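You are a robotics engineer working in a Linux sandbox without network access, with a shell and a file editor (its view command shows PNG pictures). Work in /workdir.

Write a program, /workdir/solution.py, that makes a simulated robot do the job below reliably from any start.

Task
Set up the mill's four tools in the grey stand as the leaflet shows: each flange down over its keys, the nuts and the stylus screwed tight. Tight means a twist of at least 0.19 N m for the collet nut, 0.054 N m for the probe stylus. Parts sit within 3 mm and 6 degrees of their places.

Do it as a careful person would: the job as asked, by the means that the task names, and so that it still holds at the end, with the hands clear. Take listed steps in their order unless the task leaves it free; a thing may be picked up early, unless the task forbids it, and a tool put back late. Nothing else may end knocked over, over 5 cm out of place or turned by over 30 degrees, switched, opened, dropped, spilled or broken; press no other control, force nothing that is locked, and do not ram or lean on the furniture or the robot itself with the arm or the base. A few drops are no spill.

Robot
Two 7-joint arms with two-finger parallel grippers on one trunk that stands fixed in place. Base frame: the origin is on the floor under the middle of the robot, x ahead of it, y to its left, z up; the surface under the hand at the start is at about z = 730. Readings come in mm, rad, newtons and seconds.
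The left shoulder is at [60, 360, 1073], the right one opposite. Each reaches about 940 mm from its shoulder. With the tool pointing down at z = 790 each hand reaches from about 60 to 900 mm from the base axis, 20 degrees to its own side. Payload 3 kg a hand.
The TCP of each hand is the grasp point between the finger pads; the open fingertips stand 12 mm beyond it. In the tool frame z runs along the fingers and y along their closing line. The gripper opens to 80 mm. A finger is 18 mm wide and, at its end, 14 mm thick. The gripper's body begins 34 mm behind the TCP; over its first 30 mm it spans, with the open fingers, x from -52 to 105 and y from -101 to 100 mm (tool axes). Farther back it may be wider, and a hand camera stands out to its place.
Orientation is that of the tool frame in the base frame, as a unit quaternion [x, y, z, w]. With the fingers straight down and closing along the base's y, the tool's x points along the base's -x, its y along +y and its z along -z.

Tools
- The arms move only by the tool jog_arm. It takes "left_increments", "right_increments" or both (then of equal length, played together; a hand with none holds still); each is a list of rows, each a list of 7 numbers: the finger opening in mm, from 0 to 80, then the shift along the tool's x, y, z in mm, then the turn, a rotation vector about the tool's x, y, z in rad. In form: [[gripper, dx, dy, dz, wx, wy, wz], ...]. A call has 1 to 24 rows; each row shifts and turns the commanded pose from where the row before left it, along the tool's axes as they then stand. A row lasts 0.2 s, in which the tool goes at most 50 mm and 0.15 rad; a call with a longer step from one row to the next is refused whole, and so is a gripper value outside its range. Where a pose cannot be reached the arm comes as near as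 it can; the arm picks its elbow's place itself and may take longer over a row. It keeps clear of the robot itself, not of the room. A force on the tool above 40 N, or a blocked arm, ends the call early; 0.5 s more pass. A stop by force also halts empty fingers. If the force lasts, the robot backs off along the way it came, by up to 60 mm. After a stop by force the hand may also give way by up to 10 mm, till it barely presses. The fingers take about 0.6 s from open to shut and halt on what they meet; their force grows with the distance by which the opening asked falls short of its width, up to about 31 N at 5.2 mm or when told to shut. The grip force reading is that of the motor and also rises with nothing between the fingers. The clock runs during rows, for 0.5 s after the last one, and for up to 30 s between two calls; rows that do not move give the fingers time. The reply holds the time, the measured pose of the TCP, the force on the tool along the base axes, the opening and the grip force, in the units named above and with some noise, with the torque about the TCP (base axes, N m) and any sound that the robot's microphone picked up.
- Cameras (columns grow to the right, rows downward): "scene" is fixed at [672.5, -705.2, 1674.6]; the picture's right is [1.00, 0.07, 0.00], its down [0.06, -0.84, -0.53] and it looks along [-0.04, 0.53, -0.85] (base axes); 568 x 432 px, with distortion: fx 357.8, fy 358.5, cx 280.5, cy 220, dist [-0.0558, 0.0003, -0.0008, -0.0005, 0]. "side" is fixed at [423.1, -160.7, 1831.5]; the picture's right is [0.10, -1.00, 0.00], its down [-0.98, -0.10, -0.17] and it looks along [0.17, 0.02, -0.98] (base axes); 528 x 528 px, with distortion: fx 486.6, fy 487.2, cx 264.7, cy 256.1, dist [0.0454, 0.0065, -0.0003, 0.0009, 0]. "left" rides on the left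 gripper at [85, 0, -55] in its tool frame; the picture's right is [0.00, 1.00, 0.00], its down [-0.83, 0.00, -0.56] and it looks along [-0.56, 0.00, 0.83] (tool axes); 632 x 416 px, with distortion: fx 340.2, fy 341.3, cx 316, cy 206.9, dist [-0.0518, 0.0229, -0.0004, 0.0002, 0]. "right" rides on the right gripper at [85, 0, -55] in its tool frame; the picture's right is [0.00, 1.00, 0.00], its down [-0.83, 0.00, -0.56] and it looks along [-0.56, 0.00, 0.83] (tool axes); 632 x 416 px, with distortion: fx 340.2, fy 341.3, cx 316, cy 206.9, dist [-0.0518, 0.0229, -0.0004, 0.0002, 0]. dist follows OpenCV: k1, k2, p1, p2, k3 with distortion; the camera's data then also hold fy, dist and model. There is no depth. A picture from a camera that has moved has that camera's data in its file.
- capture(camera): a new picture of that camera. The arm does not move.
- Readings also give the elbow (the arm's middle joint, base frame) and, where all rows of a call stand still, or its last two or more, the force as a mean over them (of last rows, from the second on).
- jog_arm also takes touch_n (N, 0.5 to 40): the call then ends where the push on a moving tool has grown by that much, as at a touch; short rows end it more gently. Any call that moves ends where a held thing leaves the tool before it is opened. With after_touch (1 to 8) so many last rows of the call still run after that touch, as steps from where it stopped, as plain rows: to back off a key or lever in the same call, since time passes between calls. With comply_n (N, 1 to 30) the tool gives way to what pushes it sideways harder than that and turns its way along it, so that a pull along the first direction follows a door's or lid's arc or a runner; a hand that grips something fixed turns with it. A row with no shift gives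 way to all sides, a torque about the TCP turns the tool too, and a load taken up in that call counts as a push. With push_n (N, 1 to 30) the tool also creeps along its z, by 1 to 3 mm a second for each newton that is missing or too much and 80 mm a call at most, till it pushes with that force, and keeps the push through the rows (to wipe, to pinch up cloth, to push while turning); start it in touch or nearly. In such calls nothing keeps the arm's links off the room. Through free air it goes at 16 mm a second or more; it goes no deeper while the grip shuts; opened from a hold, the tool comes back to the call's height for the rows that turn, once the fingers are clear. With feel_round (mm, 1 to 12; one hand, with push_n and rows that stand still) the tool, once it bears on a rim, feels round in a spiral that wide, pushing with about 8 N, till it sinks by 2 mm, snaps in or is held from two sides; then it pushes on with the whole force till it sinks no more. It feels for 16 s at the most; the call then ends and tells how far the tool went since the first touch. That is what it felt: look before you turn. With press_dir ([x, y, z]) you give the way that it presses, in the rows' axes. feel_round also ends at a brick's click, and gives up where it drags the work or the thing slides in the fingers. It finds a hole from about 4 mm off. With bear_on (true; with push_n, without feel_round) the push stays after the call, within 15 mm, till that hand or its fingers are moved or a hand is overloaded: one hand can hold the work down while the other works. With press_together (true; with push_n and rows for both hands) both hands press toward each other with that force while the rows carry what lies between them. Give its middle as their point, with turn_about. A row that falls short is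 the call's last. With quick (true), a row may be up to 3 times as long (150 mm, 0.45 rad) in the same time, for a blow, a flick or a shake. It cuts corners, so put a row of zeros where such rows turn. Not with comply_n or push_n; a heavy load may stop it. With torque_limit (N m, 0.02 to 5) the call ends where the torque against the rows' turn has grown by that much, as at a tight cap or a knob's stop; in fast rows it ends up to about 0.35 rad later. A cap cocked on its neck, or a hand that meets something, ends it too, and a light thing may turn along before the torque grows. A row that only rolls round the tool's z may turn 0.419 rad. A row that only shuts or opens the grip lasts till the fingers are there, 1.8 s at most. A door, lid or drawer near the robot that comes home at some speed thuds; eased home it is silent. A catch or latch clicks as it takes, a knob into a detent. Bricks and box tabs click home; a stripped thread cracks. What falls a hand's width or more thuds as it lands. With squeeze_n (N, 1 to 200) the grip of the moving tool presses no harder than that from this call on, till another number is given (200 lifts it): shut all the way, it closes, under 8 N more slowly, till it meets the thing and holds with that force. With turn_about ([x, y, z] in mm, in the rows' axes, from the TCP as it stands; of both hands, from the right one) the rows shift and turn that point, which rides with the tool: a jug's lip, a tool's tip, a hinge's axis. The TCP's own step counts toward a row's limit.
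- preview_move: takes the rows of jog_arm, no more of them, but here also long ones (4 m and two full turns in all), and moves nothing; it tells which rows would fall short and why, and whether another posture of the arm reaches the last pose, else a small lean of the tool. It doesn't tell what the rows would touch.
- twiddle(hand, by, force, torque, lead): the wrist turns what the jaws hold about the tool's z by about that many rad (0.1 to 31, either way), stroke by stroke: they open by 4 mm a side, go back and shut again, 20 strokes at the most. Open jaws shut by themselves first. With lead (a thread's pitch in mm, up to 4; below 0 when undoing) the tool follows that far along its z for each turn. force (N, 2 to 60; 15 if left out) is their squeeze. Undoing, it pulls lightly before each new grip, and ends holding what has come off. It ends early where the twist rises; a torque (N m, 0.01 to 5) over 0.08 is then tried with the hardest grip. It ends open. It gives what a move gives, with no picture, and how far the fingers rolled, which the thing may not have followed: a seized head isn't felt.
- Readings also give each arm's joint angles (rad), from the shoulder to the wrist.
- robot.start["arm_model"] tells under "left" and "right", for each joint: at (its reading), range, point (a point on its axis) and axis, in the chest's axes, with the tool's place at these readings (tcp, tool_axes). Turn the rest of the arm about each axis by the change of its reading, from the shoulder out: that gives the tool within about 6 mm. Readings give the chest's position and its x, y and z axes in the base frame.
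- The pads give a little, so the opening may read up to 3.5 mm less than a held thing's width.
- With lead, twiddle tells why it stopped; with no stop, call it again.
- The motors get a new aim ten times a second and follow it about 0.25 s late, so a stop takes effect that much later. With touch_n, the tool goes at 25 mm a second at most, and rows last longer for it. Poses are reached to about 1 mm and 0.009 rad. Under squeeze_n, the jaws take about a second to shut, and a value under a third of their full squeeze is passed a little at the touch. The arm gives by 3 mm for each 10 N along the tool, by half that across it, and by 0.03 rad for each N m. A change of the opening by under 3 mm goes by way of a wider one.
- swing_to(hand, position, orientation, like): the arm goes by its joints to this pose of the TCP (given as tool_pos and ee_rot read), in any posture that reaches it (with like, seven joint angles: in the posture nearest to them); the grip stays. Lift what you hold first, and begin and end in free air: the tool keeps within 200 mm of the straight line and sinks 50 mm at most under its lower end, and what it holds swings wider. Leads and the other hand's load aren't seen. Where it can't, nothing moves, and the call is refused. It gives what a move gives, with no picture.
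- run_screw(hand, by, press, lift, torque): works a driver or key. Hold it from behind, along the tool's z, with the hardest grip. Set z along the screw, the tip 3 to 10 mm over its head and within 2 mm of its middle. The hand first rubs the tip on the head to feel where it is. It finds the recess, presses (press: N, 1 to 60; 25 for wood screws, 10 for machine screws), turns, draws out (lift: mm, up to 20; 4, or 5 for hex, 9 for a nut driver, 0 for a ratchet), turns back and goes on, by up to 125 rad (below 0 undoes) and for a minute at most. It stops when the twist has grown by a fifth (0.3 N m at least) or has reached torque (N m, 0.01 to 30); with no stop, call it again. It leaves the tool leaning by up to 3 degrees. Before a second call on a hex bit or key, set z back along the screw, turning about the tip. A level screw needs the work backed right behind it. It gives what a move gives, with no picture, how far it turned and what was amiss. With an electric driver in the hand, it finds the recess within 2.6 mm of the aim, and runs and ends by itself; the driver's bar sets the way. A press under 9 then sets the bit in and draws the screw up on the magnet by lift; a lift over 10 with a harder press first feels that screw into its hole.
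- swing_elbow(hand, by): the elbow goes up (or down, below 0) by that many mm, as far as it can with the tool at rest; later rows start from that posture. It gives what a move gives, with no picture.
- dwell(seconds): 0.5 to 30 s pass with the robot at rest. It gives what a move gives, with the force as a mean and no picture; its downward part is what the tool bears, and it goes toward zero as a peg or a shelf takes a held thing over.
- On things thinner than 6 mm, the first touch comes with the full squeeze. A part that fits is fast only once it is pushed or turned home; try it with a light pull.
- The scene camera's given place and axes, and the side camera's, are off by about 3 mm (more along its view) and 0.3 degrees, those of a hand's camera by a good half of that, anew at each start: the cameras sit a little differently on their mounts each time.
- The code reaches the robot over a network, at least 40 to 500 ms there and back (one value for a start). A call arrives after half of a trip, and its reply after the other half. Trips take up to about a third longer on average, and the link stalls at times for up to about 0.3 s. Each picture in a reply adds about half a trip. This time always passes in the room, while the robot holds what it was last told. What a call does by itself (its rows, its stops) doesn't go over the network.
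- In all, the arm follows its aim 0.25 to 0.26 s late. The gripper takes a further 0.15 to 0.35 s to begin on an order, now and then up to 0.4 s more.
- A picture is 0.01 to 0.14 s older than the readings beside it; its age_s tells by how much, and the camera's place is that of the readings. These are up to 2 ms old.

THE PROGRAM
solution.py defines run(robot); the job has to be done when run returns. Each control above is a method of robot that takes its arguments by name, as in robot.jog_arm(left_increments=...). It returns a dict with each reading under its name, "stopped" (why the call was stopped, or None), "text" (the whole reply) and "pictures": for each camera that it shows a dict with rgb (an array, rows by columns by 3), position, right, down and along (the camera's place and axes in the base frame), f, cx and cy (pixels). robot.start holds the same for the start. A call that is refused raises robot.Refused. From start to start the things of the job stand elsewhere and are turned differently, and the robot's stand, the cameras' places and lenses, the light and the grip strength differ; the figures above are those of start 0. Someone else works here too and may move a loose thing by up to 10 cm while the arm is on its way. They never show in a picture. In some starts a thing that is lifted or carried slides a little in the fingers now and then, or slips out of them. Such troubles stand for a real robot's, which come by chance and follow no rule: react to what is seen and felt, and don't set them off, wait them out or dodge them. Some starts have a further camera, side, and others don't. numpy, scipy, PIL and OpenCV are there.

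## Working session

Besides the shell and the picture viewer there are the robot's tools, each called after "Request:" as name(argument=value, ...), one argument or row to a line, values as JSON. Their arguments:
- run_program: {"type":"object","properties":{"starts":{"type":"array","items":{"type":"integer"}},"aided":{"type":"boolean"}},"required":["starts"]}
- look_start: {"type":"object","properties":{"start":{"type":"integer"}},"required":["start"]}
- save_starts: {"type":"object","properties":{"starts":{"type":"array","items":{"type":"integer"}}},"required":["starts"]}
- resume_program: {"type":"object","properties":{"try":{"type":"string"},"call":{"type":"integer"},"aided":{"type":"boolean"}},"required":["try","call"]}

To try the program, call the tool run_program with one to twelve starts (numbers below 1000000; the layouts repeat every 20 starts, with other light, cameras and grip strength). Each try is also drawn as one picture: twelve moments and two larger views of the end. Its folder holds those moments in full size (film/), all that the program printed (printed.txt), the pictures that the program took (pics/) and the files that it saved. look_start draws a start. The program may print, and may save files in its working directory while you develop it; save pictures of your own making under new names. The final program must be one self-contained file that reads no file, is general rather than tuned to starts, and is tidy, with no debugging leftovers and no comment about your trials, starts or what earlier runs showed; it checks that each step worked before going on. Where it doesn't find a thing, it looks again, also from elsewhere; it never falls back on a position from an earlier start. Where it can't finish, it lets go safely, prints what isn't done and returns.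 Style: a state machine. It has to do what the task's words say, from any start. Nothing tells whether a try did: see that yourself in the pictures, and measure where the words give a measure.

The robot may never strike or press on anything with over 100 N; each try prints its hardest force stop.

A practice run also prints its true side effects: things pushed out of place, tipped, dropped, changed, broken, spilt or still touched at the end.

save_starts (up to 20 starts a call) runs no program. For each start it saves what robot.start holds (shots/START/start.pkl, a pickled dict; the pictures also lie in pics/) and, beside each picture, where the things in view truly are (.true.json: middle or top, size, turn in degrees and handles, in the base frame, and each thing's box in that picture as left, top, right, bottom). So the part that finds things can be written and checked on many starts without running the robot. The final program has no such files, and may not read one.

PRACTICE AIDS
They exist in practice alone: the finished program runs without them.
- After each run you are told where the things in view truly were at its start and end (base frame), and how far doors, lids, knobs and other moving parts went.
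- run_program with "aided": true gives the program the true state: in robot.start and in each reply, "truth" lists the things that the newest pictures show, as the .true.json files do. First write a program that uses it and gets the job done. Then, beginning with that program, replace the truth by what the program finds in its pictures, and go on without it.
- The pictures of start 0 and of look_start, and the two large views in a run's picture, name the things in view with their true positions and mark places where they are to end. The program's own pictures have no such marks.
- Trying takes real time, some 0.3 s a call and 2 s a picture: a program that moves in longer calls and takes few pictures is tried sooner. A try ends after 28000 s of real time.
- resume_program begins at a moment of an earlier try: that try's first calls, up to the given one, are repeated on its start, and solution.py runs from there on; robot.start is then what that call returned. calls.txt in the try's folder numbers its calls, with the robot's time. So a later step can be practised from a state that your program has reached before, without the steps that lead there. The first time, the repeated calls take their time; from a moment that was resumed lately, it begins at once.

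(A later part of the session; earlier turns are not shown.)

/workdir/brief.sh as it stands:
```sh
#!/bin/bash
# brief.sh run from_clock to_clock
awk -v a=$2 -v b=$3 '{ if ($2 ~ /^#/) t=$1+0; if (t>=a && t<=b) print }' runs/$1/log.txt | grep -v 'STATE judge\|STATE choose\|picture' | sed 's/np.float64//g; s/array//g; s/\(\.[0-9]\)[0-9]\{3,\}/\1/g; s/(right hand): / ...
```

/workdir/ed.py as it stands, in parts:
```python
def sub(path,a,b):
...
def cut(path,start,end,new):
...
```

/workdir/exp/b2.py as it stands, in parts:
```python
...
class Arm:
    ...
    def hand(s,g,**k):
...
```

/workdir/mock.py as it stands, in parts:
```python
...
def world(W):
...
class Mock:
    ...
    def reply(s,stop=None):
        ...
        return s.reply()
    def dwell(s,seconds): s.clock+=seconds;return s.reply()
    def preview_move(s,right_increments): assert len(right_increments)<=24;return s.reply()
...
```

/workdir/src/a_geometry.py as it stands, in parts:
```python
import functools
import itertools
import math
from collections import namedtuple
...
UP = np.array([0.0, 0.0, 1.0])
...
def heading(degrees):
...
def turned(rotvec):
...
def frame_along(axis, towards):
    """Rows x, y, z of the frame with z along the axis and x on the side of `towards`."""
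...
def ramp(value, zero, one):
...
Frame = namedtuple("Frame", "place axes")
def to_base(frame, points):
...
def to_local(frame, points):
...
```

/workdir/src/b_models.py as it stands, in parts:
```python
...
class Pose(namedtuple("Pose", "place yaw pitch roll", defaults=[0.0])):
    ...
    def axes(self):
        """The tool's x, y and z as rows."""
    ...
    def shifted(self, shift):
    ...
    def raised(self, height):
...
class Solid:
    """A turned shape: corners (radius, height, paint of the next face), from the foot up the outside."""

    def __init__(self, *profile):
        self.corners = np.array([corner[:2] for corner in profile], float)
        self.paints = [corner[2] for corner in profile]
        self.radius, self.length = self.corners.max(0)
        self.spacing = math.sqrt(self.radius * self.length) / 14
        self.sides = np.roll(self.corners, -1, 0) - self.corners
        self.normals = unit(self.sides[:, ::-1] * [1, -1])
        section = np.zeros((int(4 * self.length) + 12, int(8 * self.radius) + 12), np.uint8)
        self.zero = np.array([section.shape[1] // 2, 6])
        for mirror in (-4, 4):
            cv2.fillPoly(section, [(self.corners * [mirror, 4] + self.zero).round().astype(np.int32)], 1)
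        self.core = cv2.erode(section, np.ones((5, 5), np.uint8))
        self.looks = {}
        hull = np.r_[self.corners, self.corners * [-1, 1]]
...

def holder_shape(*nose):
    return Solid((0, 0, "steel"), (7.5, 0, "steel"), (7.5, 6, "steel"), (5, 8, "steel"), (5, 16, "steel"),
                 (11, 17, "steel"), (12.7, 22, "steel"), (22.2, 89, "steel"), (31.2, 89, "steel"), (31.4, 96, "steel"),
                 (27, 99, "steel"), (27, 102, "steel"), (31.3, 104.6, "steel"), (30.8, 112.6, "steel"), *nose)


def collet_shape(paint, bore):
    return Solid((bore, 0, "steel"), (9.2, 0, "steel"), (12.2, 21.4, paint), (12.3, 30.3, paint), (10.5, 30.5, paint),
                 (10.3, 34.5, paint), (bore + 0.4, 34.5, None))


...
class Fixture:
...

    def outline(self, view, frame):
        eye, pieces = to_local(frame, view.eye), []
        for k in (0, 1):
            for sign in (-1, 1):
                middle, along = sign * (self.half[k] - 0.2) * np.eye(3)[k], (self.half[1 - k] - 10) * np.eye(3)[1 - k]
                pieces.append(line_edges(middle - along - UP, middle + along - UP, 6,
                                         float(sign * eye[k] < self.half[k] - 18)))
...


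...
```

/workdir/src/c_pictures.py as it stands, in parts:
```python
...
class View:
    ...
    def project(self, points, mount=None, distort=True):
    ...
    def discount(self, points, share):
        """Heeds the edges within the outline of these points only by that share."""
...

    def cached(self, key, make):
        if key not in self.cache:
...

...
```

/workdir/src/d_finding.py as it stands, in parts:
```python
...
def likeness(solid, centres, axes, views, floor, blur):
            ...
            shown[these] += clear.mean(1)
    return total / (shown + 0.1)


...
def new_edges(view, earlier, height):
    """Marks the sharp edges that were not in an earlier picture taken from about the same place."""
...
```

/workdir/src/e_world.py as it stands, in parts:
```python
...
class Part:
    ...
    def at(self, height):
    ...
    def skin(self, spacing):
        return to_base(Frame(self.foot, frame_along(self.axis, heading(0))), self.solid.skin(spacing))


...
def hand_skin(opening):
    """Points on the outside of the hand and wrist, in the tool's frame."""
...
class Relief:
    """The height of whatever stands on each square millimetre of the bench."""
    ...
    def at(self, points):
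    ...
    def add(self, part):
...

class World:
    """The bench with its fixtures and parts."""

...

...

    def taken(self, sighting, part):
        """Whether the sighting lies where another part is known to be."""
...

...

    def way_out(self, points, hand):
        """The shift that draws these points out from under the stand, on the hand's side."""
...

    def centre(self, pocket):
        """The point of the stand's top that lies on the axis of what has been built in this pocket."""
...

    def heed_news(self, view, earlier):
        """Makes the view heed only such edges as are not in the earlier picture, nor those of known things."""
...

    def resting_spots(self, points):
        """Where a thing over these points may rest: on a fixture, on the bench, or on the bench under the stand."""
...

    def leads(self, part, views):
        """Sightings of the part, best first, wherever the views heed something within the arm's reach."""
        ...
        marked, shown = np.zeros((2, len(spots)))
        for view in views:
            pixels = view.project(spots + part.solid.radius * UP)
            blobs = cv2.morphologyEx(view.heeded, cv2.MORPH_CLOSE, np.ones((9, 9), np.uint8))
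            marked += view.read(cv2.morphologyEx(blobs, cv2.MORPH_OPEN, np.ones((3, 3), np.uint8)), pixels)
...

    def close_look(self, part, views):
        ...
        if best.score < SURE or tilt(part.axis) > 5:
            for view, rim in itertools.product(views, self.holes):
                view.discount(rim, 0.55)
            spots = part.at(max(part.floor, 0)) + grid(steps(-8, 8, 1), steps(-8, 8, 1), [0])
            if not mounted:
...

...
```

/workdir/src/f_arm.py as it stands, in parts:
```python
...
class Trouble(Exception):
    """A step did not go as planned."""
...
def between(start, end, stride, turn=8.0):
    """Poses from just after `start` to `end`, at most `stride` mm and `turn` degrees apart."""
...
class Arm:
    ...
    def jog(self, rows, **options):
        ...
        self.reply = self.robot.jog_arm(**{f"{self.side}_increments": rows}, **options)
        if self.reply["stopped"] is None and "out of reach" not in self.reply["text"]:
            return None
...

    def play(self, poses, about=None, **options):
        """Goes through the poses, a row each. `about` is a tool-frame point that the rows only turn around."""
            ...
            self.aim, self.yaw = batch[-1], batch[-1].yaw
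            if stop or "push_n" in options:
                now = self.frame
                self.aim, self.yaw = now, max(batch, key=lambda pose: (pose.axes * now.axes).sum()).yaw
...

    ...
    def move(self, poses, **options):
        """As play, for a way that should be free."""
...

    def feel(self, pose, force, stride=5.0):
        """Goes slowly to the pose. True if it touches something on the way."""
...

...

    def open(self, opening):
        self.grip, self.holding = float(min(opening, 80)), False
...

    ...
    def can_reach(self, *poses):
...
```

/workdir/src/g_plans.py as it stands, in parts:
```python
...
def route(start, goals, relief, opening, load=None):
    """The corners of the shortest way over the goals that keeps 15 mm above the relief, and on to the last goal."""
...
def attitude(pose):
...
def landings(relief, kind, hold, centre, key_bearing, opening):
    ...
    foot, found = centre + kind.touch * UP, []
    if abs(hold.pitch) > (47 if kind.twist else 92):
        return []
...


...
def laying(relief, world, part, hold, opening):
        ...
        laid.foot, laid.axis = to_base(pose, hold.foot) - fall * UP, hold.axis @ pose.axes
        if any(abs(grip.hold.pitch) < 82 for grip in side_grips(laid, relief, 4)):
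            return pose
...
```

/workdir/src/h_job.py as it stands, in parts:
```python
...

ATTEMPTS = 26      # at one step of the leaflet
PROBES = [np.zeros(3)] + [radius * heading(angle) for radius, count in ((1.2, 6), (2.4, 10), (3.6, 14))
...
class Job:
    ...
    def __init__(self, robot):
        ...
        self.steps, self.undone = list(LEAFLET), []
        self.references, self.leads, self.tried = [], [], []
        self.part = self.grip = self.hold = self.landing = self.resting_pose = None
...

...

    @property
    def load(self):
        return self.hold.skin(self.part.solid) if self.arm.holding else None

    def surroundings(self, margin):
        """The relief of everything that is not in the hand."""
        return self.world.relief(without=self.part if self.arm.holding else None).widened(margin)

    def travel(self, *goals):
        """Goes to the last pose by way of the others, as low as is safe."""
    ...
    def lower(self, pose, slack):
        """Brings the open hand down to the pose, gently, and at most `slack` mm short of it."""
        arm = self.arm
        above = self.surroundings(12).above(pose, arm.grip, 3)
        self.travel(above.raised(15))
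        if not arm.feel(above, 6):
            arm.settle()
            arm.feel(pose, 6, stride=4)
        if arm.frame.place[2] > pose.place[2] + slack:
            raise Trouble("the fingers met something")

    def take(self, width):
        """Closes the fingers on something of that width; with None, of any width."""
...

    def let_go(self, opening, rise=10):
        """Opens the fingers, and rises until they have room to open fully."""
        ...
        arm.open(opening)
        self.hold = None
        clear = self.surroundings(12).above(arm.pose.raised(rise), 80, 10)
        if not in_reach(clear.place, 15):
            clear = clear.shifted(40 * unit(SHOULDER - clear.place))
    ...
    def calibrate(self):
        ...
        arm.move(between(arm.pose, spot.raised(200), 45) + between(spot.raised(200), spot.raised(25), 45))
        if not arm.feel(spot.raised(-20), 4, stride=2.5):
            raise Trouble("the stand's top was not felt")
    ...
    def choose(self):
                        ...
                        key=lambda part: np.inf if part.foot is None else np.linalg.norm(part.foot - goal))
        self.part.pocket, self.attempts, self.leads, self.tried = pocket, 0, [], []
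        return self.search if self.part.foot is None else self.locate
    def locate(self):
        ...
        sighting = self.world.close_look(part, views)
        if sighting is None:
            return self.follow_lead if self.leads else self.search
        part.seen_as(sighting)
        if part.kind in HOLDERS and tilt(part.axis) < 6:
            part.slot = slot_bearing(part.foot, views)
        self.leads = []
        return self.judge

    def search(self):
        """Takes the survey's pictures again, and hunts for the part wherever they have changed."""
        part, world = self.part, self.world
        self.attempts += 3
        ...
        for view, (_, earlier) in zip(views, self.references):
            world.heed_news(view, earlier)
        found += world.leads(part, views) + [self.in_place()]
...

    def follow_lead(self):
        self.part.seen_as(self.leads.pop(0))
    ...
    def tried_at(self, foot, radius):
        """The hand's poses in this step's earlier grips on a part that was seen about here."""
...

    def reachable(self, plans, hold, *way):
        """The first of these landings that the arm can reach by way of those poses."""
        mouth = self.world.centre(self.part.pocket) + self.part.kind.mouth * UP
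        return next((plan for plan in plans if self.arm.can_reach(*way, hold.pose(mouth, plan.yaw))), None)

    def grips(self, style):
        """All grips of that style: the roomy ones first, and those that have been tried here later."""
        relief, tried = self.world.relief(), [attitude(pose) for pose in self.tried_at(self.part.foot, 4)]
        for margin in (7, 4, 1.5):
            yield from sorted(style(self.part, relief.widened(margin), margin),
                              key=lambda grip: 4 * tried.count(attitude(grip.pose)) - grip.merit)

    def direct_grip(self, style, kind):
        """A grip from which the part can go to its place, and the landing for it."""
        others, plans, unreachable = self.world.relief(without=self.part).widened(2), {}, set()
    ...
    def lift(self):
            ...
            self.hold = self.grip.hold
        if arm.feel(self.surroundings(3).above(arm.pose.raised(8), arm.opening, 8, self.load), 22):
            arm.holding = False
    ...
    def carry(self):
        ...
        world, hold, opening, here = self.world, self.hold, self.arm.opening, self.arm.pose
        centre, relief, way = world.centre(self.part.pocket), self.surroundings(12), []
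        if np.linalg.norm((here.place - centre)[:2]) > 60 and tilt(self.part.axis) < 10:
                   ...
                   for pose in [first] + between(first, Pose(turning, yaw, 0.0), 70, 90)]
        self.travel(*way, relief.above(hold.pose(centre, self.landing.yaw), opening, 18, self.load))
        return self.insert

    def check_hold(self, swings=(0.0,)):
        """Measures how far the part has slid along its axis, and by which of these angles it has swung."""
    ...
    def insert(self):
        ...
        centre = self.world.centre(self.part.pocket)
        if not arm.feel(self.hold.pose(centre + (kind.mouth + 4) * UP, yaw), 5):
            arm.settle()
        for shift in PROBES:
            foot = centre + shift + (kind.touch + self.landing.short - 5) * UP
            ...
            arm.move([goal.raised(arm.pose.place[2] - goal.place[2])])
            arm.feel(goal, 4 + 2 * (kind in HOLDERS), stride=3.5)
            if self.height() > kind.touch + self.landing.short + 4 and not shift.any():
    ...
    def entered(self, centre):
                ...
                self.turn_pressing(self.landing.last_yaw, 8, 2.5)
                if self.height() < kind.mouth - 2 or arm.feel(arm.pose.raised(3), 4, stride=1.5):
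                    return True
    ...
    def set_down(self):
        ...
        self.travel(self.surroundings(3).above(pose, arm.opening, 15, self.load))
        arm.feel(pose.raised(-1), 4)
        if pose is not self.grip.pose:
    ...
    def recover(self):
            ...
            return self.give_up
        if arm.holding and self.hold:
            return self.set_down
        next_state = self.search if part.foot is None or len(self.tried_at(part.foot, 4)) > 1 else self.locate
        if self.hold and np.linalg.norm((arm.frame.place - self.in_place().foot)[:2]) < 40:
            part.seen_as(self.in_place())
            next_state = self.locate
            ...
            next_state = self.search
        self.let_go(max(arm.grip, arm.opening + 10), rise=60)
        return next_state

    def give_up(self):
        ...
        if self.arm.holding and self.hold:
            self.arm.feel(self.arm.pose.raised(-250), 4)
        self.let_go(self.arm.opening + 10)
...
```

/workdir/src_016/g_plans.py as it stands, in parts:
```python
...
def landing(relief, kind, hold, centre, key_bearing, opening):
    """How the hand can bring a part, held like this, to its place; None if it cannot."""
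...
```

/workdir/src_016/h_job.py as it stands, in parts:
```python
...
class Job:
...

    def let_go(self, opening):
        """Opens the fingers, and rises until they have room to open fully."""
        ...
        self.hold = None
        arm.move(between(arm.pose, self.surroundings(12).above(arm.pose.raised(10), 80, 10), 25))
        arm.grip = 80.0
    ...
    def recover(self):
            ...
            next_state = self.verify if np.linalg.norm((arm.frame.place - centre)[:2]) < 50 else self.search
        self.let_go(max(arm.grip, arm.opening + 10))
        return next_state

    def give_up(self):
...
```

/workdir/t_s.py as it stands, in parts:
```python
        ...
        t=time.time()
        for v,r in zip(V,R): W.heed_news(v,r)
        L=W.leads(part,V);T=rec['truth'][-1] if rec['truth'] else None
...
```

```bash
cd /workdir && cat > t_res.py <<'EOF'
from lab import *
import pickle,sys
fr=lambda r:Frame(np.array(r['right_tool_pos']),Rotation.from_quat(r['right_ee_rot']).as_matrix().T)
out=[]
for d in sorted(glob.glob('runs/020*')+glob.glob('runs/016*')):
    st,C=pickle.load(open(d+'/calls.pkl','rb'));aim=fr(st)
    for name,k,r in C:
        if name!='jog_arm' or 'right_increments' not in k or isinstance(r,str): continue
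        if r['stopped'] or 'push_n' in k or 'out of reach' in r['text']: break
        for x in k['right_increments']:
            x=np.array(x);A=turned(x[4:]).T@aim.axes;aim=Frame(to_base(aim,x[1:4]),A)
        m=fr(r);out.append([np.linalg.norm(x[1:4]),*(m.place-aim.place),*np.degrees(Rotation.from_matrix(m.axes.T@aim.axes).as_rotvec())])
o=np.array(out);print(len(o));print(o.mean(0),o.std(0),np.abs(o).max(0))
# successive calls anywhere: change of the offset in the hand's own frame
out=[]
for d in sorted(glob.glob('runs/020*')):
    st,C=pickle.load(open(d+'/calls.pkl','rb'));prev=None
    for name,k,r in C:
        if name!='jog_arm' or 'right_increments' not in k or isinstance(r,str): continue
        ok=not(r['stopped'] or 'push_n' in k or 'out of reach' in r['text'] or 'turn_about' in k)
        R=np.array(k['right_increments']);m=fr(r)
        if prev and ok and 'touch_n' in k and np.abs(R[:,4:]).max()<1e-3 and prev[1]>20:
            e=m.place-to_base(prev[0],R[:,1:4].sum(0));out.append([*e,*np.degrees(Rotation.from_matrix(m.axes.T@prev[0].axes).as_rotvec())])
        prev=(m,np.linalg.norm(R[-1,1:4])) if ok else None
o=np.array(out);print(len(o),o.mean(0),o.std(0),np.percentile(np.abs(o),[95,100],axis=0))
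EOF
python t_res.py; ./brief.sh 020_start21 395 460 230 '^$' | head -40; python - <<'EOF'
import pickle,collections,re
st,C=pickle.load(open('/workdir/runs/020_start21/calls.pkl','rb'))
c=collections.Counter(re.sub(r'\d+','N',r['stopped']) for n,k,r in C if isinstance(r,dict) and r.get('stopped'))
for k,v in c.items(): print(v,k)
print([r['text'].split('right_elbow')[1] for n,k,r in C if 'push_n' in k][:2])
EOF
```

```text
72
[41.69  0.    0.17  0.07 -0.03 -0.06  0.  ] [2.27 1.31 1.58 1.66 0.14 0.13 0.12] [44.23  3.8   4.35  5.3   0.38  0.42  0.36]
79 [ 0.02 -0.01 -0.13  0.01 -0.01 -0.02] [0.95 0.79 1.06 0.07 0.08 0.15] [[1.95 1.65 2.1  0.11 0.15 0.41]
 [2.37 2.1  3.36 0.3  0.23 0.58]]
 395.6 #221 10 [ 668.8 -145.2 985.5] yaw -71 p -0 F [0.2, 0.7, -0.2] Tz 0.02 op 79.8 j7 1.367 
 SEEN judge 0.43 centre [ 669.6 -148.7 893.4] foot z 858.4 tilt 0.0 bearing 0 slot None TRUE [669.0, -149.0, 895.0] yaw -117.0 tilt 0 z [860.0, 930.0]
 395.6 #222 STATE locate ('drill', 2) att 0
 399.8 #223 10 [ 659. -533. 857.4] yaw -77 p 0 F [0.8, -0.1, 0.2] Tz -0.03 op 79.8 j7 0.702 
 402.8 #225 10 [ 658.1 -533.3 858.4] yaw -4 p 0 F [-0.2, -0.9, 0.3] Tz 0.01 op 79.8 j7 -0.442 
 SEEN judge 0.44 centre [ 667.2 -533.9 773.8] foot z 733.8 tilt 0.0 bearing 0 slot None TRUE [667.0, -534.0, 774.0] yaw -90.0 tilt 0 z [734.0, 814.0]
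 402.8 #226 STATE grasp ('drill', 2) att 1
 GRIP Pose(place=([ 667.2, -533.9, 803.8]), yaw=(20.0), pitch=(0.0), roll=(0.0)) op 25 merit -0.0 hold Hold(foot=([ 0., 0., 70.]), axis=([ 0., 0., -1.]), slot=None) Landing(yaw=(-4.4), last_yaw=(-4.4), short=(0.0)) 
 405.9 #228 3 [ 659.4 -533.1 845.7] yaw 19 p -0 F [0.2, -1.1, -0.1] Tz 0.01 op 24.7 j7 -0.812 
 407.2 #229 3 {'touch_n': 6} [ 659.7 -532.9 829.9] yaw 19 p -0 F [0.3, -1.3, 0.0] Tz -0.03 op 24.7 j7 -0.819 
 409.3 #230 7 {'touch_n': 6} [ 667.2 -534.5 804.7] yaw 19 p -0 F [-0.1, 0.4, 1.1] Tz 0.03 op 24.7 j7 -0.826 
 411.2 #231 3 [ 667.3 -534.6 803.9] yaw 19 p -0 F [0.6, -0.4, 0.1] Tz -0.02 op 7.1 j7 -0.827 
 411.2 #231 STATE lift ('drill', 2) att 1
 413.1 #232 6 {'touch_n': 22} [ 668.8 -535.2 832.2] yaw 19 p -0 F [0.1, -0.6, -0.1] Tz 0.02 op 7.1 j7 -0.81 
 413.1 #232 STATE carry ('drill', 2) att 1
 418.6 #233 23 [ 678. -231.2 981.1] yaw -6 p -0 F [0.5, 0.0, -0.5] Tz 0.01 op 7.1 j7 0.176 
 418.6 #233 STATE insert ('drill', 2) att 1
 419.9 #234 3 {'touch_n': 5} [ 676. -231.7 967.5] yaw -6 p -0 F [-0.6, -0.2, -0.7] Tz 0.01 op 7.1 j7 0.171 
 420.8 #235 1 [ 669.9 -230.6 967. ] yaw -6 p 0 F [1.0, -0.6, -0.7] Tz -0.01 op 7.1 j7 0.178 
 424.2 #236 13 {'touch_n': 4} [ 669.7 -231.2 930. ] yaw -6 p -0 F [-0.4, -1.1, 0.2] Tz -0.01 op 7.1 j7 0.159 ['stopped in row 13 TOUCH
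 entered True [ 670.2 -231.4 823.8] height 36.1
 425.5 #237 1 [ 669.7 -231.2 930. ] yaw -6 p -0 F [-0.6, -0.5, 0.6] Tz 0.04 op 25.5 j7 0.159 
 426.6 #238 2 [ 670.1 -231.7 961.3] yaw -6 p -0 F [0.7, -0.4, -0.3] Tz 0.03 op 25.5 j7 0.176 
 426.6 #238 STATE locate ('drill', 2) att 1
 428.4 #239 2 [ 667.3 -231.6 989.5] yaw -6 p -0 F [0.1, 0.2, -0.2] Tz 0.0 op 79.9 j7 0.195 
 431.4 #241 10 [ 668.7 -232.9 989.8] yaw 68 p -0 F [0.9, 0.0, 0.8] Tz -0.01 op 79.9 j7 -1.031 
 SEEN judge 0.42 centre [ 670. -231.7 898.7] foot z 858.7 tilt 0.0 bearing 0 slot None TRUE [670.0, -231.0, 900.0] yaw -114.0 tilt 0 z [860.0, 940.0]
 431.4 #242 STATE locate ('nut', 0) att 0
 435.0 #243 7 [ 590. -452.5 838.6] yaw 60 p 0 F [-0.2, 0.5, -0.2] Tz -0.02 op 79.9 j7 -1.407 
 438.1 #245 10 [ 591.3 -451.7 840.7] yaw -13 p 0 F [0.7, 0.1, 0.1] Tz -0.01 op 79.9 j7 -0.251 
 SEEN judge 0.62 centre [ 596.9 -453.3 765.9] foot z 753.6 tilt 0.0 bearing 0 slot None TRUE [597.0, -453.0, 766.0] yaw -90.0 tilt 0 z [754.0, 779.0]
 438.1 #246 STATE grasp ('nut', 0) att 1
 GRIP Pose(place=([ 596.9, -453.3, 778.6]), yaw=(50.0), pitch=(0.0), roll=(0.0)) op 59 merit -0.1 hold Hold(foot=([ 0., 0., 25.]), axis=([ 0., 0., -1.]), slot=None) Landing(yaw=(41.6), last_yaw=(-78.3), short=(0.0)) 
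 441.5 #248 8 [ 592. -452.2 809.9] yaw 49 p -0 F [0.0, -0.9, 0.3] Tz -0.04 op 58.9 j7 -1.244 
 442.8 #249 3 {'touch_n': 6} [ 592.3 -452.2 795. ] yaw 49 p -0 F [0.3, 0.6, 0.5] Tz 0.05 op 58.9 j7 -1.255 
 444.4 #250 5 {'touch_n': 6} [ 597.2 -453.1 778.9] yaw 49 p -0 F [0.2, -0.7, -0.3] Tz 0.0 op 58.9 j7 -1.269 
 446.6 #251 3 [ 597.2 -453. 778.8] yaw 49 p -0 F [-0.7, -0.2, -0.1] Tz -0.05 op 40.7 j7 -1.269 
 446.6 #251 STATE lift ('nut', 0) att 1
 447.8 #252 2 {'touch_n': 22} [ 596.6 -453.3 786.1] yaw 49 p -0 F [0.6, 0.5, -1.9] Tz -0.01 op 40.7 j7 -1.262 
 447.8 #252 STATE carry ('nut', 0) att 1
432 stopped in row N (right hand): the force on the tool changed by as much as was asked; the commanded pose now lies on the row's line, as far along as the tool got
3 stopped in row N (right hand): the torque grew by the amount asked; the commanded pose is now the measured one
[": [274.8, -334.4, 1317.0]\nright joints allow a turn about the tool's z of: [2.618, -4.189]\nchest position: [0.1, 0.0, 1073.1]\nchest axes: [[1.0, 0.0, -0.0001], [0.0, 1.0, 0.0001], [0.0001, -0.0001, 1.0]]", ": [277.1, -339.5, 1316.6]\nright joints allow a turn about the tool's z of: [2.793, -4.189]\nchest position: [0.1, 0.1, 1073.1]\nchest axes: [[1.0, 0.0, -0.0001], [0.0, 1.0, 0.0], [0.0001, 0.0, 1.0]]"]
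```

```bash
cd /workdir && rm -rf src_020 && cp -r src src_020 && cat > /tmp/e1.py <<'EOF'
from ed import *
# ---- models
sub('b_models.py','''    """A turned shape: corners (radius, height, paint of the next face), from the foot up the outside."""

    def __init__(self, *profile):
''','''    """A turned shape: corners (radius, height, paint of the next face), from the foot up the outside.

    `clarity` is how well its edges show in a picture, compared with those of a plain shape.
    """

    def __init__(self, *profile, clarity=1.0):
        self.clarity = clarity
''')
cut('b_models.py','def holder_shape','def collet_shape','''def holder_shape(*nose):
    shank = ((0, 0), (8, 0), (9.3, 1.5), (9.3, 6.5), (6.7, 8), (6.7, 22), (12.4, 22.3), (22.2, 89))
    flange = ((31.3, 89), (31.3, 96), (27, 99), (27, 102), (31.3, 104.6), (31.3, 112.6))
    return Solid(*((*corner, "steel") for corner in shank + flange), *nose, clarity=0.8)


''')
sub('b_models.py','''    def outline(self, view, frame):
        eye, pieces = to_local(frame, view.eye), [super()''','''    def shelters(self, points):
        """Which points lie under the front of the plate, between the legs and before the holders' shanks."""
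        along, behind, rise = to_local(self.frame, points).T
        return (abs(along) < 155) & (behind > -75) & (behind < -22) & (rise < -28)

    def way_out(self, hand, points):
        """The shift that draws these tool-frame points out from under the plate, on the hand's side."""
        _, side, height = to_local(self.frame, hand.place)
        along, across, rise = to_local(self.frame, to_base(hand, points)).T
        depths = (self.half[1] - np.sign(side) * across)[(abs(along) < self.half[0]) & (rise < 0)]
        if height > 0 or depths.max(initial=-np.inf) < -2:
            return np.zeros(3)
        return np.sign(side) * (depths.max() + 15) * self.frame.axes[1]

    def outline(self, view, frame):
        eye, pieces = to_local(frame, view.eye), [super()''')
sub('d_finding.py','return total / (shown + 0.1)','return total / (shown + 0.1) / solid.clarity')
# ---- pictures
sub('c_pictures.py','''    def cached(self''','''    def ignore(self, points):
        """Does not heed the edges that run through these points."""
        line = np.zeros_like(self.clear)
        columns, rows = np.clip(np.rint(self.project(points)), 0, np.array(line.shape[::-1]) - 1).astype(int).T
        line[rows, columns] = 1
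        self.heeded[cv2.dilate(line, None, iterations=3) > 0] = 0
        self.cache.clear()

    def cached(self''')
# ---- world
sub('e_world.py','''        return to_base(Frame(self.foot, frame_along(self.axis, heading(0))), self.solid.skin(spacing))
''','''        return to_base(self.frame, self.solid.skin(spacing))

    def outline(self, eye):
        return to_base(self.frame, self.solid.outline(to_local(self.frame, eye), self.floor, 1.0).points)
''')
sub('e_world.py','''    @property
    def middle(self):''','''    @property
    def frame(self):
        return Frame(self.foot, frame_along(self.axis, heading(0)))

    @property
    def middle(self):''')
sub('e_world.py','''class World:
''','''class Undercut(Relief):
    """A relief in which the hand may also reach under the stand's plate, where it meets the relief `below`."""

    def __init__(self, above, below, stand):
        super().__init__(above.heights)
        self.below, self.stand = below, stand

    def widened(self, margin):
        return Undercut(super().widened(margin), self.below.widened(margin), self.stand)

    def lowest(self, pose, opening, load=None):
        points = to_base(pose, hand_skin(round(opening)))
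        rise = (np.where(self.stand.shelters(points), self.below.at(points), self.at(points)) - points[:, 2]).max()
        return pose.place[2] + rise if rise < 0 else self.lowest(pose.raised(rise + 1), opening)


class World:
''')
sub('e_world.py','''    def taken(self''','''    def relief_round(self, part):
        """The bench as the hand meets it when it reaches for this part."""
        relief = self.relief()
        if not self.stand.shelters(part.skin(3)).any():
            return relief
        return Undercut(relief, Relief(np.full_like(relief.heights, self.bench)).add(part), self.stand)

    def taken(self''')
cut('e_world.py','    def way_out','    def centre','')
cut('e_world.py','    def heed_news','    def resting_spots','''    def heed_unknown(self, view, part):
        """Makes the view ignore the edges of the other parts, and heed less those of the holes."""
        for rim in self.holes:
            view.discount(rim, 0.55)
        for other in self.parts:
            if other is not part and other.foot is not None:
                view.ignore(other.outline(view.eye))

    def heed_news(self, view, earlier, part):
        """Makes the view heed only such edges as are not in the earlier picture, and less those on other parts."""
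        view.heeded = new_edges(view, earlier, self.bench + 30)
        self.heed_unknown(view, part)
        for other in self.parts:
            if other is not part and other.foot is not None:
                skin = other.skin(2)
                view.discount(skin[(skin - other.foot) @ other.axis > other.floor], 0.75)

''')
sub('e_world.py','''            for view, rim in itertools.product(views, self.holes):
                view.discount(rim, 0.55)
''','''            for view in views:
                self.heed_unknown(view, part)
''')
sub('a_geometry.py','import itertools\n','')
sub('h_job.py','world.heed_news(view, earlier)','world.heed_news(view, earlier, part)')
# ---- arm
sub('f_arm.py','''            if stop or "push_n" in options:
                now''','''            if "push_n" in options:
                self.aim = self.aim._replace(place=self.frame.place)
            if stop:
                now''')
cut('f_arm.py','    def feel(self','    def open(self','''    def feel(self, poses, force, stride=5.0):
        """Goes slowly by way of the poses. True if it touches something."""
        way = [self.pose]
        for pose in poses:
            way += between(way[-1], pose, stride)
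        stop = self.play(way[1:], touch_n=force)
        if stop not in (None, "touch"):
            raise Trouble(f"the arm was stopped ({stop})")
        return stop == "touch"

    def settle(self, pose):
        """Takes out the offset of the measured pose and goes to the given one; right only after a gentle, free move."""
        offset = self.frame.place - self.aim.place
        turn = Rotation.from_matrix(self.frame.axes.T @ self.aim.axes).as_rotvec()
        self.aim = Frame(self.aim.place + offset * (0.5 + 0.5 * ramp(np.abs(offset), 0.7, 1.5)),
                         self.aim.axes @ turned(turn * (0.3 + 0.7 * ramp(np.abs(turn), 0.005, 0.01))).T)
        self.move(between(self.pose, pose, 25))

    def approach(self, pose, force):
        """As feel, but ends exactly at the pose if the way is free."""
        if self.feel([pose], force):
            return True
        self.settle(pose)
        return False

    def swing_home(self):
        """Goes by the joints to a pose high over the bench, in the roomy posture of the start."""
        self.reply = self.robot.swing_to(hand=self.side, position=[500.0, -300.0, 1100.0], orientation=[0, 1, 0, 0],
                                         like=self.robot.start[f"{self.side}_joint angles"])
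        self.aim, self.yaw = self.frame, 0.0
        self.check_hold(None)

''')
# ---- job
cut('h_job.py','    def travel(self','    def take(self','''    def travel(self, *goals, stride=45):
        """Goes to the last pose by way of the others, as low as is safe."""
        arm, poses = self.arm, [self.arm.pose]
        opening = arm.opening if arm.holding else arm.grip
        for corner in route(arm.pose, list(goals), self.surroundings(12), opening, self.load):
            if np.linalg.norm(corner.place - poses[-1].place) > 0.01 or corner[1:] != poses[-1][1:]:
                poses += between(poses[-1], corner, stride)
        arm.move(poses[1:])

    def lower(self, pose, slack):
        """Brings the open hand down to the pose, gently, and at most `slack` mm short of it."""
        arm = self.arm
        outside = pose.shifted(self.world.stand.way_out(pose, hand_skin(round(arm.grip))))
        above = self.surroundings(12).above(outside, arm.grip, 3)
        self.travel(above.raised(15))
        met = arm.approach(above, 6) or arm.feel([outside, pose], 6, stride=4)
        if met and np.linalg.norm(arm.pose.place - pose.place) > slack:
            raise Trouble("the fingers met something")

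    def emerge(self):
        """Draws the hand and what it holds out from under the stand's plate. True if it was there."""
        arm, points = self.arm, hand_skin(round(self.arm.opening))
        shift = self.world.stand.way_out(arm.pose, np.r_[points, self.load] if arm.holding else points)
        if shift.any():
            arm.feel([arm.pose.shifted(shift).raised(3)], 22)
        return shift.any()

    def retreat(self):
        """Rises high over the bench, backing off first if the arm is too cramped for that."""
        arm = self.arm
        for back in (0, 80):
            pose = arm.pose.shifted(-back * arm.pose.axes[2])
            high = pose.raised(max(0.0, self.world.bench + 330 - pose.place[2]))
            if not arm.play(between(arm.pose, pose, 30) + between(pose, high, 30)):
                break

''')
sub('h_job.py','''        self.hold = None
        clear =''','''        self.hold = None
        self.emerge()
        clear =''')
sub('h_job.py','arm.feel(spot.raised(-20), 4, stride=2.5)','arm.feel([spot.raised(-20)], 4, stride=2.5)')
sub('h_job.py','''        arm = self.arm
        way_out = self.world.way_out(to_base(arm.pose, self.load), arm.pose.place)
        if way_out.any():
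            arm.feel(arm.pose.shifted(way_out).raised(4), 22)
''','''        arm = self.arm
        if self.emerge() and self.landing:
            self.resting_pose = arm.pose.raised(-3)
''')
sub('h_job.py','arm.feel(self.surroundings(3).above(arm.pose.raised(8), arm.opening, 8, self.load), 22)','arm.feel([self.surroundings(3).above(arm.pose.raised(8), arm.opening, 8, self.load)], 22)')
sub('h_job.py','''        centre, relief, way = world.centre(self.part.pocket), self.surroundings(12), []''','''        centre, relief = world.centre(self.part.pocket), self.surroundings(12)''')
sub('h_job.py','''        self.travel(*way, relief.above(hold.pose(centre, self.landing.yaw), opening, 18, self.load))
''','''            self.travel(*way[:-1], relief.above(way[-1], opening, 15, self.load))
        self.travel(relief.above(hold.pose(centre, self.landing.yaw), opening, 18, self.load), stride=22)
''')
sub('h_job.py','''        if not arm.feel(self.hold.pose(centre + (kind.mouth + 4) * UP, yaw), 5):
            arm.settle()
''','''        entry = self.hold.pose(centre + (kind.mouth + 4) * UP, yaw)
        if not arm.approach(entry.raised(arm.pose.place[2] - entry.place[2] - 8), 5):
            arm.approach(entry, 5)
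''')
sub('h_job.py','arm.feel(goal, 4 + 2','arm.feel([goal], 4 + 2')
sub('h_job.py','arm.feel(arm.pose.raised(3), 4, stride=1.5)','arm.feel([arm.pose.raised(3)], 4, stride=1.5)')
sub('h_job.py','arm.feel(pose.raised(-1), 4)','arm.feel([pose.raised(-1)], 4)')
sub('h_job.py','''            arm.settle()
            arm.move([start])
''','''            arm.settle(start)
''')
sub('h_job.py','self.arm.feel(self.arm.pose.raised(-250), 4)','self.arm.feel([self.arm.pose.raised(-250)], 4)')
EOF
PYTHONPATH=. python /tmp/e1.py && sed -i 's/W.heed_news(v,r)/W.heed_news(v,r,part)/' t_s.py && python t_pr.py
```

```text
Sighting(score=0.47629385349756337, foot=array([548.4 , -79.54, 761.53]), axis=array([ 0.03, -1.  ,  0.  ]), floor=-1) [ 550.9  -162.25  761.78]
[0.45]
[0.46]
Sighting(score=0.42984696938462996, foot=array([569.02, -79.67, 761.34]), axis=array([-0.02, -1.  ,  0.  ]), floor=-1) [ 567.22 -162.4   761.58]
[0.4]
[0.37]
[ 0.24  0.   -0.24] [0.59 0.15 0.26] [ 0.24  0.   -0.43 -1.  ] [0.51 0.13 0.21 0.15]
```

```bash
cd /workdir && cat > /tmp/e2.py <<'EOF'
from ed import *
cut('h_job.py','    def retreat(self','    def take(self','''    def unwind(self):
        """Rises high over the bench, backing off first if need be, and takes up a roomy posture."""
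        arm = self.arm
        for back in (0, 80):
            pose = arm.pose.shifted(-back * arm.pose.axes[2])
            high = pose.raised(max(0.0, self.world.bench + 330 - pose.place[2]))
            if not arm.play(between(arm.pose, pose, 30) + between(pose, high, 30)):
                break
        arm.swing_home()

''')
sub('f_arm.py','''    @property
    def pose(self):''','''    @property
    def cramped(self):
        return "out of reach" in self.reply["text"]

    @property
    def pose(self):''')
sub('f_arm.py','''is None and "out of reach" not in self.reply["text"]:''','''is None and not self.cramped:''')
sub('h_job.py','''        if arm.holding and self.hold:
            return self.set_down
''','''        if arm.holding and self.hold:
            if arm.cramped:
                self.unwind()
            return self.set_down
''')
sub('h_job.py','''        self.let_go(max(arm.grip, arm.opening + 10), rise=60)
''','''        self.let_go(max(arm.grip, arm.opening + 10))
        self.unwind()
''')
sub('h_job.py','def let_go(self, opening, rise=10):','def let_go(self, opening):')
sub('h_job.py','arm.pose.raised(rise), 80, 10)','arm.pose.raised(10), 80, 10)')
cut('h_job.py','    def reachable(self','    def direct_grip','''    def reachable(self, plans, hold, *way):
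        """The first of these landings that the arm can reach by way of those poses, with some room to spare."""
        kind, centre = self.part.kind, self.world.centre(self.part.pocket)
        feet = centre + np.outer([kind.mouth + 70, kind.touch - 15, kind.mouth + 70], UP)
        return next((plan for plan in plans if self.arm.can_reach(*way, *(hold.pose(foot, plan.yaw) for foot in feet))), None)

    def grips(self, style):
        """The grips of that style: the roomy ones first, those tried here later, and those tried twice not at all."""
        relief, tried = self.world.relief_round(self.part), [attitude(pose) for pose in self.tried_at(self.part.foot, 4)]
        for margin in (7, 4, 1.5):
            grips = (grip for grip in style(self.part, relief.widened(margin), margin) if tried.count(attitude(grip.pose)) < 2)
            yield from sorted(grips, key=lambda grip: 4 * tried.count(attitude(grip.pose)) - grip.merit)

''')
sub('g_plans.py','''    if abs(hold.pitch) > (47 if kind.twist else 92):''','''    if not (abs(hold.pitch) < 47 if kind.twist else -66 < hold.pitch < 92):''')
sub('g_plans.py','any(abs(grip.hold.pitch) < 82 for','any(-66 < grip.hold.pitch < 82 for')
# misses
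sub('h_job.py','self.references, self.leads, self.tried = [], [], []','self.references, self.leads, self.tried, self.misses = [], [], [], []')
sub('h_job.py','self.part.pocket, self.attempts, self.leads, self.tried = pocket, 0, [], []','self.part.pocket, self.attempts, self.leads, self.tried, self.misses = pocket, 0, [], [], []')
sub('h_job.py','''        if sighting is None:
''','''        if sighting is None:
            self.misses.append(part.foot)
            self.attempts += 0.5
''')
cut('h_job.py','        self.leads = []\n        for sighting in sorted','        return self.follow_lead\n\n    def follow_lead','''        self.leads = []
        for sighting in sorted(found, key=self.promise, reverse=True):
            if not world.taken(sighting, part) and all(np.linalg.norm(sighting.foot - lead.foot) > 25 for lead in self.leads):
                self.leads.append(sighting)
        del self.leads[5:]
''')
sub('h_job.py','''    def follow_lead(self):''','''    def promise(self, lead):
        """The lead's score, less for each time that the hand has been there in vain."""
        misses = sum(np.linalg.norm(foot - lead.foot) < 20 for foot in self.misses)
        return lead.score * 0.8 ** (misses + len(self.tried_at(lead.foot, 20)))

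    def follow_lead(self):''')
sub('h_job.py','ATTEMPTS = 26 ','ATTEMPTS = 30 ')
EOF
PYTHONPATH=. python /tmp/e2.py && sed -i 's/    def dwell(s,seconds)/    def swing_to(s,**k): s.f=Frame(np.array(k["position"]),Pose(0,0,0).axes);return s.reply()\n    def dwell(s,seconds)/' mock.py && python mock.py | cut -c1-200 | sed 's/np.float64//g' ; grep -n "STATE search" runs/020_start15/log.txt | head -12; ./brief.sh 020_start15 585 660 260 | head -30
```

```text
   13   7 grasp chuck Pose(place=array([641.,  91., 876.]), yaw=np.int64(10), pitch=(0.0), roll=(0.0)) 48.5 Landing(yaw=(45.00573072407701), last_yaw=(45.005730
   54  28 grasp chuck Pose(place=array([559.,  91., 876.]), yaw=np.int64(10), pitch=(0.0), roll=(0.0)) 48.5 Landing(yaw=(45.00573072407701), last_yaw=(45.005730
   95  49 grasp chuck Pose(place=array([559., 173., 876.]), yaw=np.int64(10), pitch=(0.0), roll=(0.0)) 48.5 Landing(yaw=(45.00573072407701), last_yaw=(45.005730
  137  70 grasp probe Pose(place=array([641., 173., 876.]), yaw=np.int64(10), pitch=(0.0), roll=(0.0)) 60.5 Landing(yaw=(45.00573072407701), last_yaw=(45.005730
  178  91 grasp red collet Pose(place=array([ 547., -512.,  781.]), yaw=(20.0), pitch=(0.0), roll=(0.0)) 42 Landing(yaw=(-0.4613485798664101), last_yaw=np.float
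  213 111 grasp green collet Pose(place=array([ 547., -570.,  781.]), yaw=(20.0), pitch=(0.0), roll=(0.0)) 42 Landing(yaw=(2.697482231354968), last_yaw=np.float
  246 131 grasp blue collet Pose(place=array([ 547., -454.,  781.]), yaw=(20.0), pitch=(0.0), roll=(0.0)) 42 Landing(yaw=(-4.4413786299282805), last_yaw=np.floa
  280 151 grasp end mill Pose(place=array([ 667., -446.,  798.]), yaw=(30.0), pitch=(0.0), roll=(0.0)) 33 Landing(yaw=(-0.4613485798664101), last_yaw=
  317 171 grasp chamfer mill Pose(place=array([ 667., -490.,  794.]), yaw=(30.0), pitch=(0.0), roll=(0.0)) 29 Landing(yaw=(2.697482231354968), last_yaw=np.float
  352 191 grasp drill Pose(place=array([ 667., -534.,  804.]), yaw=(20.0), pitch=(0.0), roll=(0.0)) 25 Landing(yaw=(-4.4413786299282805), last_yaw=(-4
  388 211 grasp nut Pose(place=array([ 602., -449.,  779.]), yaw=(40.0), pitch=(0.0), roll=(0.0)) 59 Landing(yaw=(41.67198475346693), last_yaw=(-78.32
  493 259 screw nut Pose(place=array([ 602., -449.,  779.]), yaw=(40.0), pitch=(0.0), roll=(0.0)) 59 Landing(yaw=(41.67198475346693), last_yaw=(-78.32
  510 268 grasp nut Pose(place=array([ 607., -512.,  779.]), yaw=(40.0), pitch=(0.0), roll=(0.0)) 59 Landing(yaw=(139.09748223135497), last_yaw=(19.09
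  639 345 screw nut Pose(place=array([ 607., -512.,  779.]), yaw=(40.0), pitch=(0.0), roll=(0.0)) 59 Landing(yaw=(139.09748223135497), last_yaw=(19.09
  658 354 grasp nut Pose(place=array([ 610.93, -573.34,  774.06]), yaw=(112.0), pitch=(-35.0), roll=(0.0)) 59 Landing(yaw=(7.958621370071725), last_yaw=np.float
  866 471 screw nut Pose(place=array([ 610.93, -573.34,  774.06]), yaw=(112.0), pitch=(-35.0), roll=(0.0)) 59 Landing(yaw=(7.958621370071725), last_yaw=np.float
  886 480 grasp stylus Pose(place=array([ 667., -578.,  769.]), yaw=(20.0), pitch=(0.0), roll=(0.0)) 31 Landing(yaw=(20.424473325016635), last_yaw=(-9
  986 527 screw stylus Pose(place=array([ 667., -578.,  769.]), yaw=(20.0), pitch=(0.0), roll=(0.0)) 31 Landing(yaw=(20.424473325016635), last_yaw=(-9
991.7000000000634 531 24.636977195739746
85: 123.8 #57 STATE search ('chuck', 1) att 2
458: 609.6 #296 STATE search ('drill', 2) att 2
514: 708.5 #330 STATE search ('drill', 2) att 5
570: 802.1 #364 STATE search ('drill', 2) att 8
626: 895.7 #398 STATE search ('drill', 2) att 11
682: 988.1 #432 STATE search ('drill', 2) att 14
738:1087.8 #466 STATE search ('drill', 2) att 17
794:1179.0 #500 STATE search ('drill', 2) att 20
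850:1267.4 #534 STATE search ('drill', 2) att 23
906:1367.8 #568 STATE search ('drill', 2) att 26
934:1398.4 #583 STATE search ('nut', 0) att 2
990:1478.8 #617 STATE search ('nut', 0) att 5
 593.4 #288 STATE lift ('drill', 2) att 1
 595.5 #289 STATE carry ('drill', 2) att 1
 INJECT 19/22 [ 642.7 -230.4 980.3]
 TROUBLE Dropped('injected')
 601.1 #290 STATE recover ('drill', 2) att 1
 604.1 #292 STATE locate ('drill', 2) att 2
 SEEN search 0.00 centre [ 669.7 -230.5 900. ] foot z 860.0 tilt 0.0 bearing 0 slot None TRUE [632.0, -230.0, 864.0] yaw -116.0 tilt 0 z [824.0, 904.0]
 609.6 #296 STATE search ('drill', 2) att 2
 cpu search 31.8
 LEADS None [(0.31, ([ 669.7, -230.5, 900. ]), 0), (0.31, ([402.9, 54.8, 752.7]), 60), (0.29, ([393. , 100.3, 764.4]), 166), (0.28, ([ 695.6, -266.8, 857.2]), 147), (0.28, ([ 762.7, -185.2, 725.5]), 60), (0.26, ([403.3, 17.9, 779.9]), 176)]
 cpu search 31.8
 629.1 #306 STATE follow_lead ('drill', 2) att 5
 629.1 #306 STATE locate ('drill', 2) att 5
```

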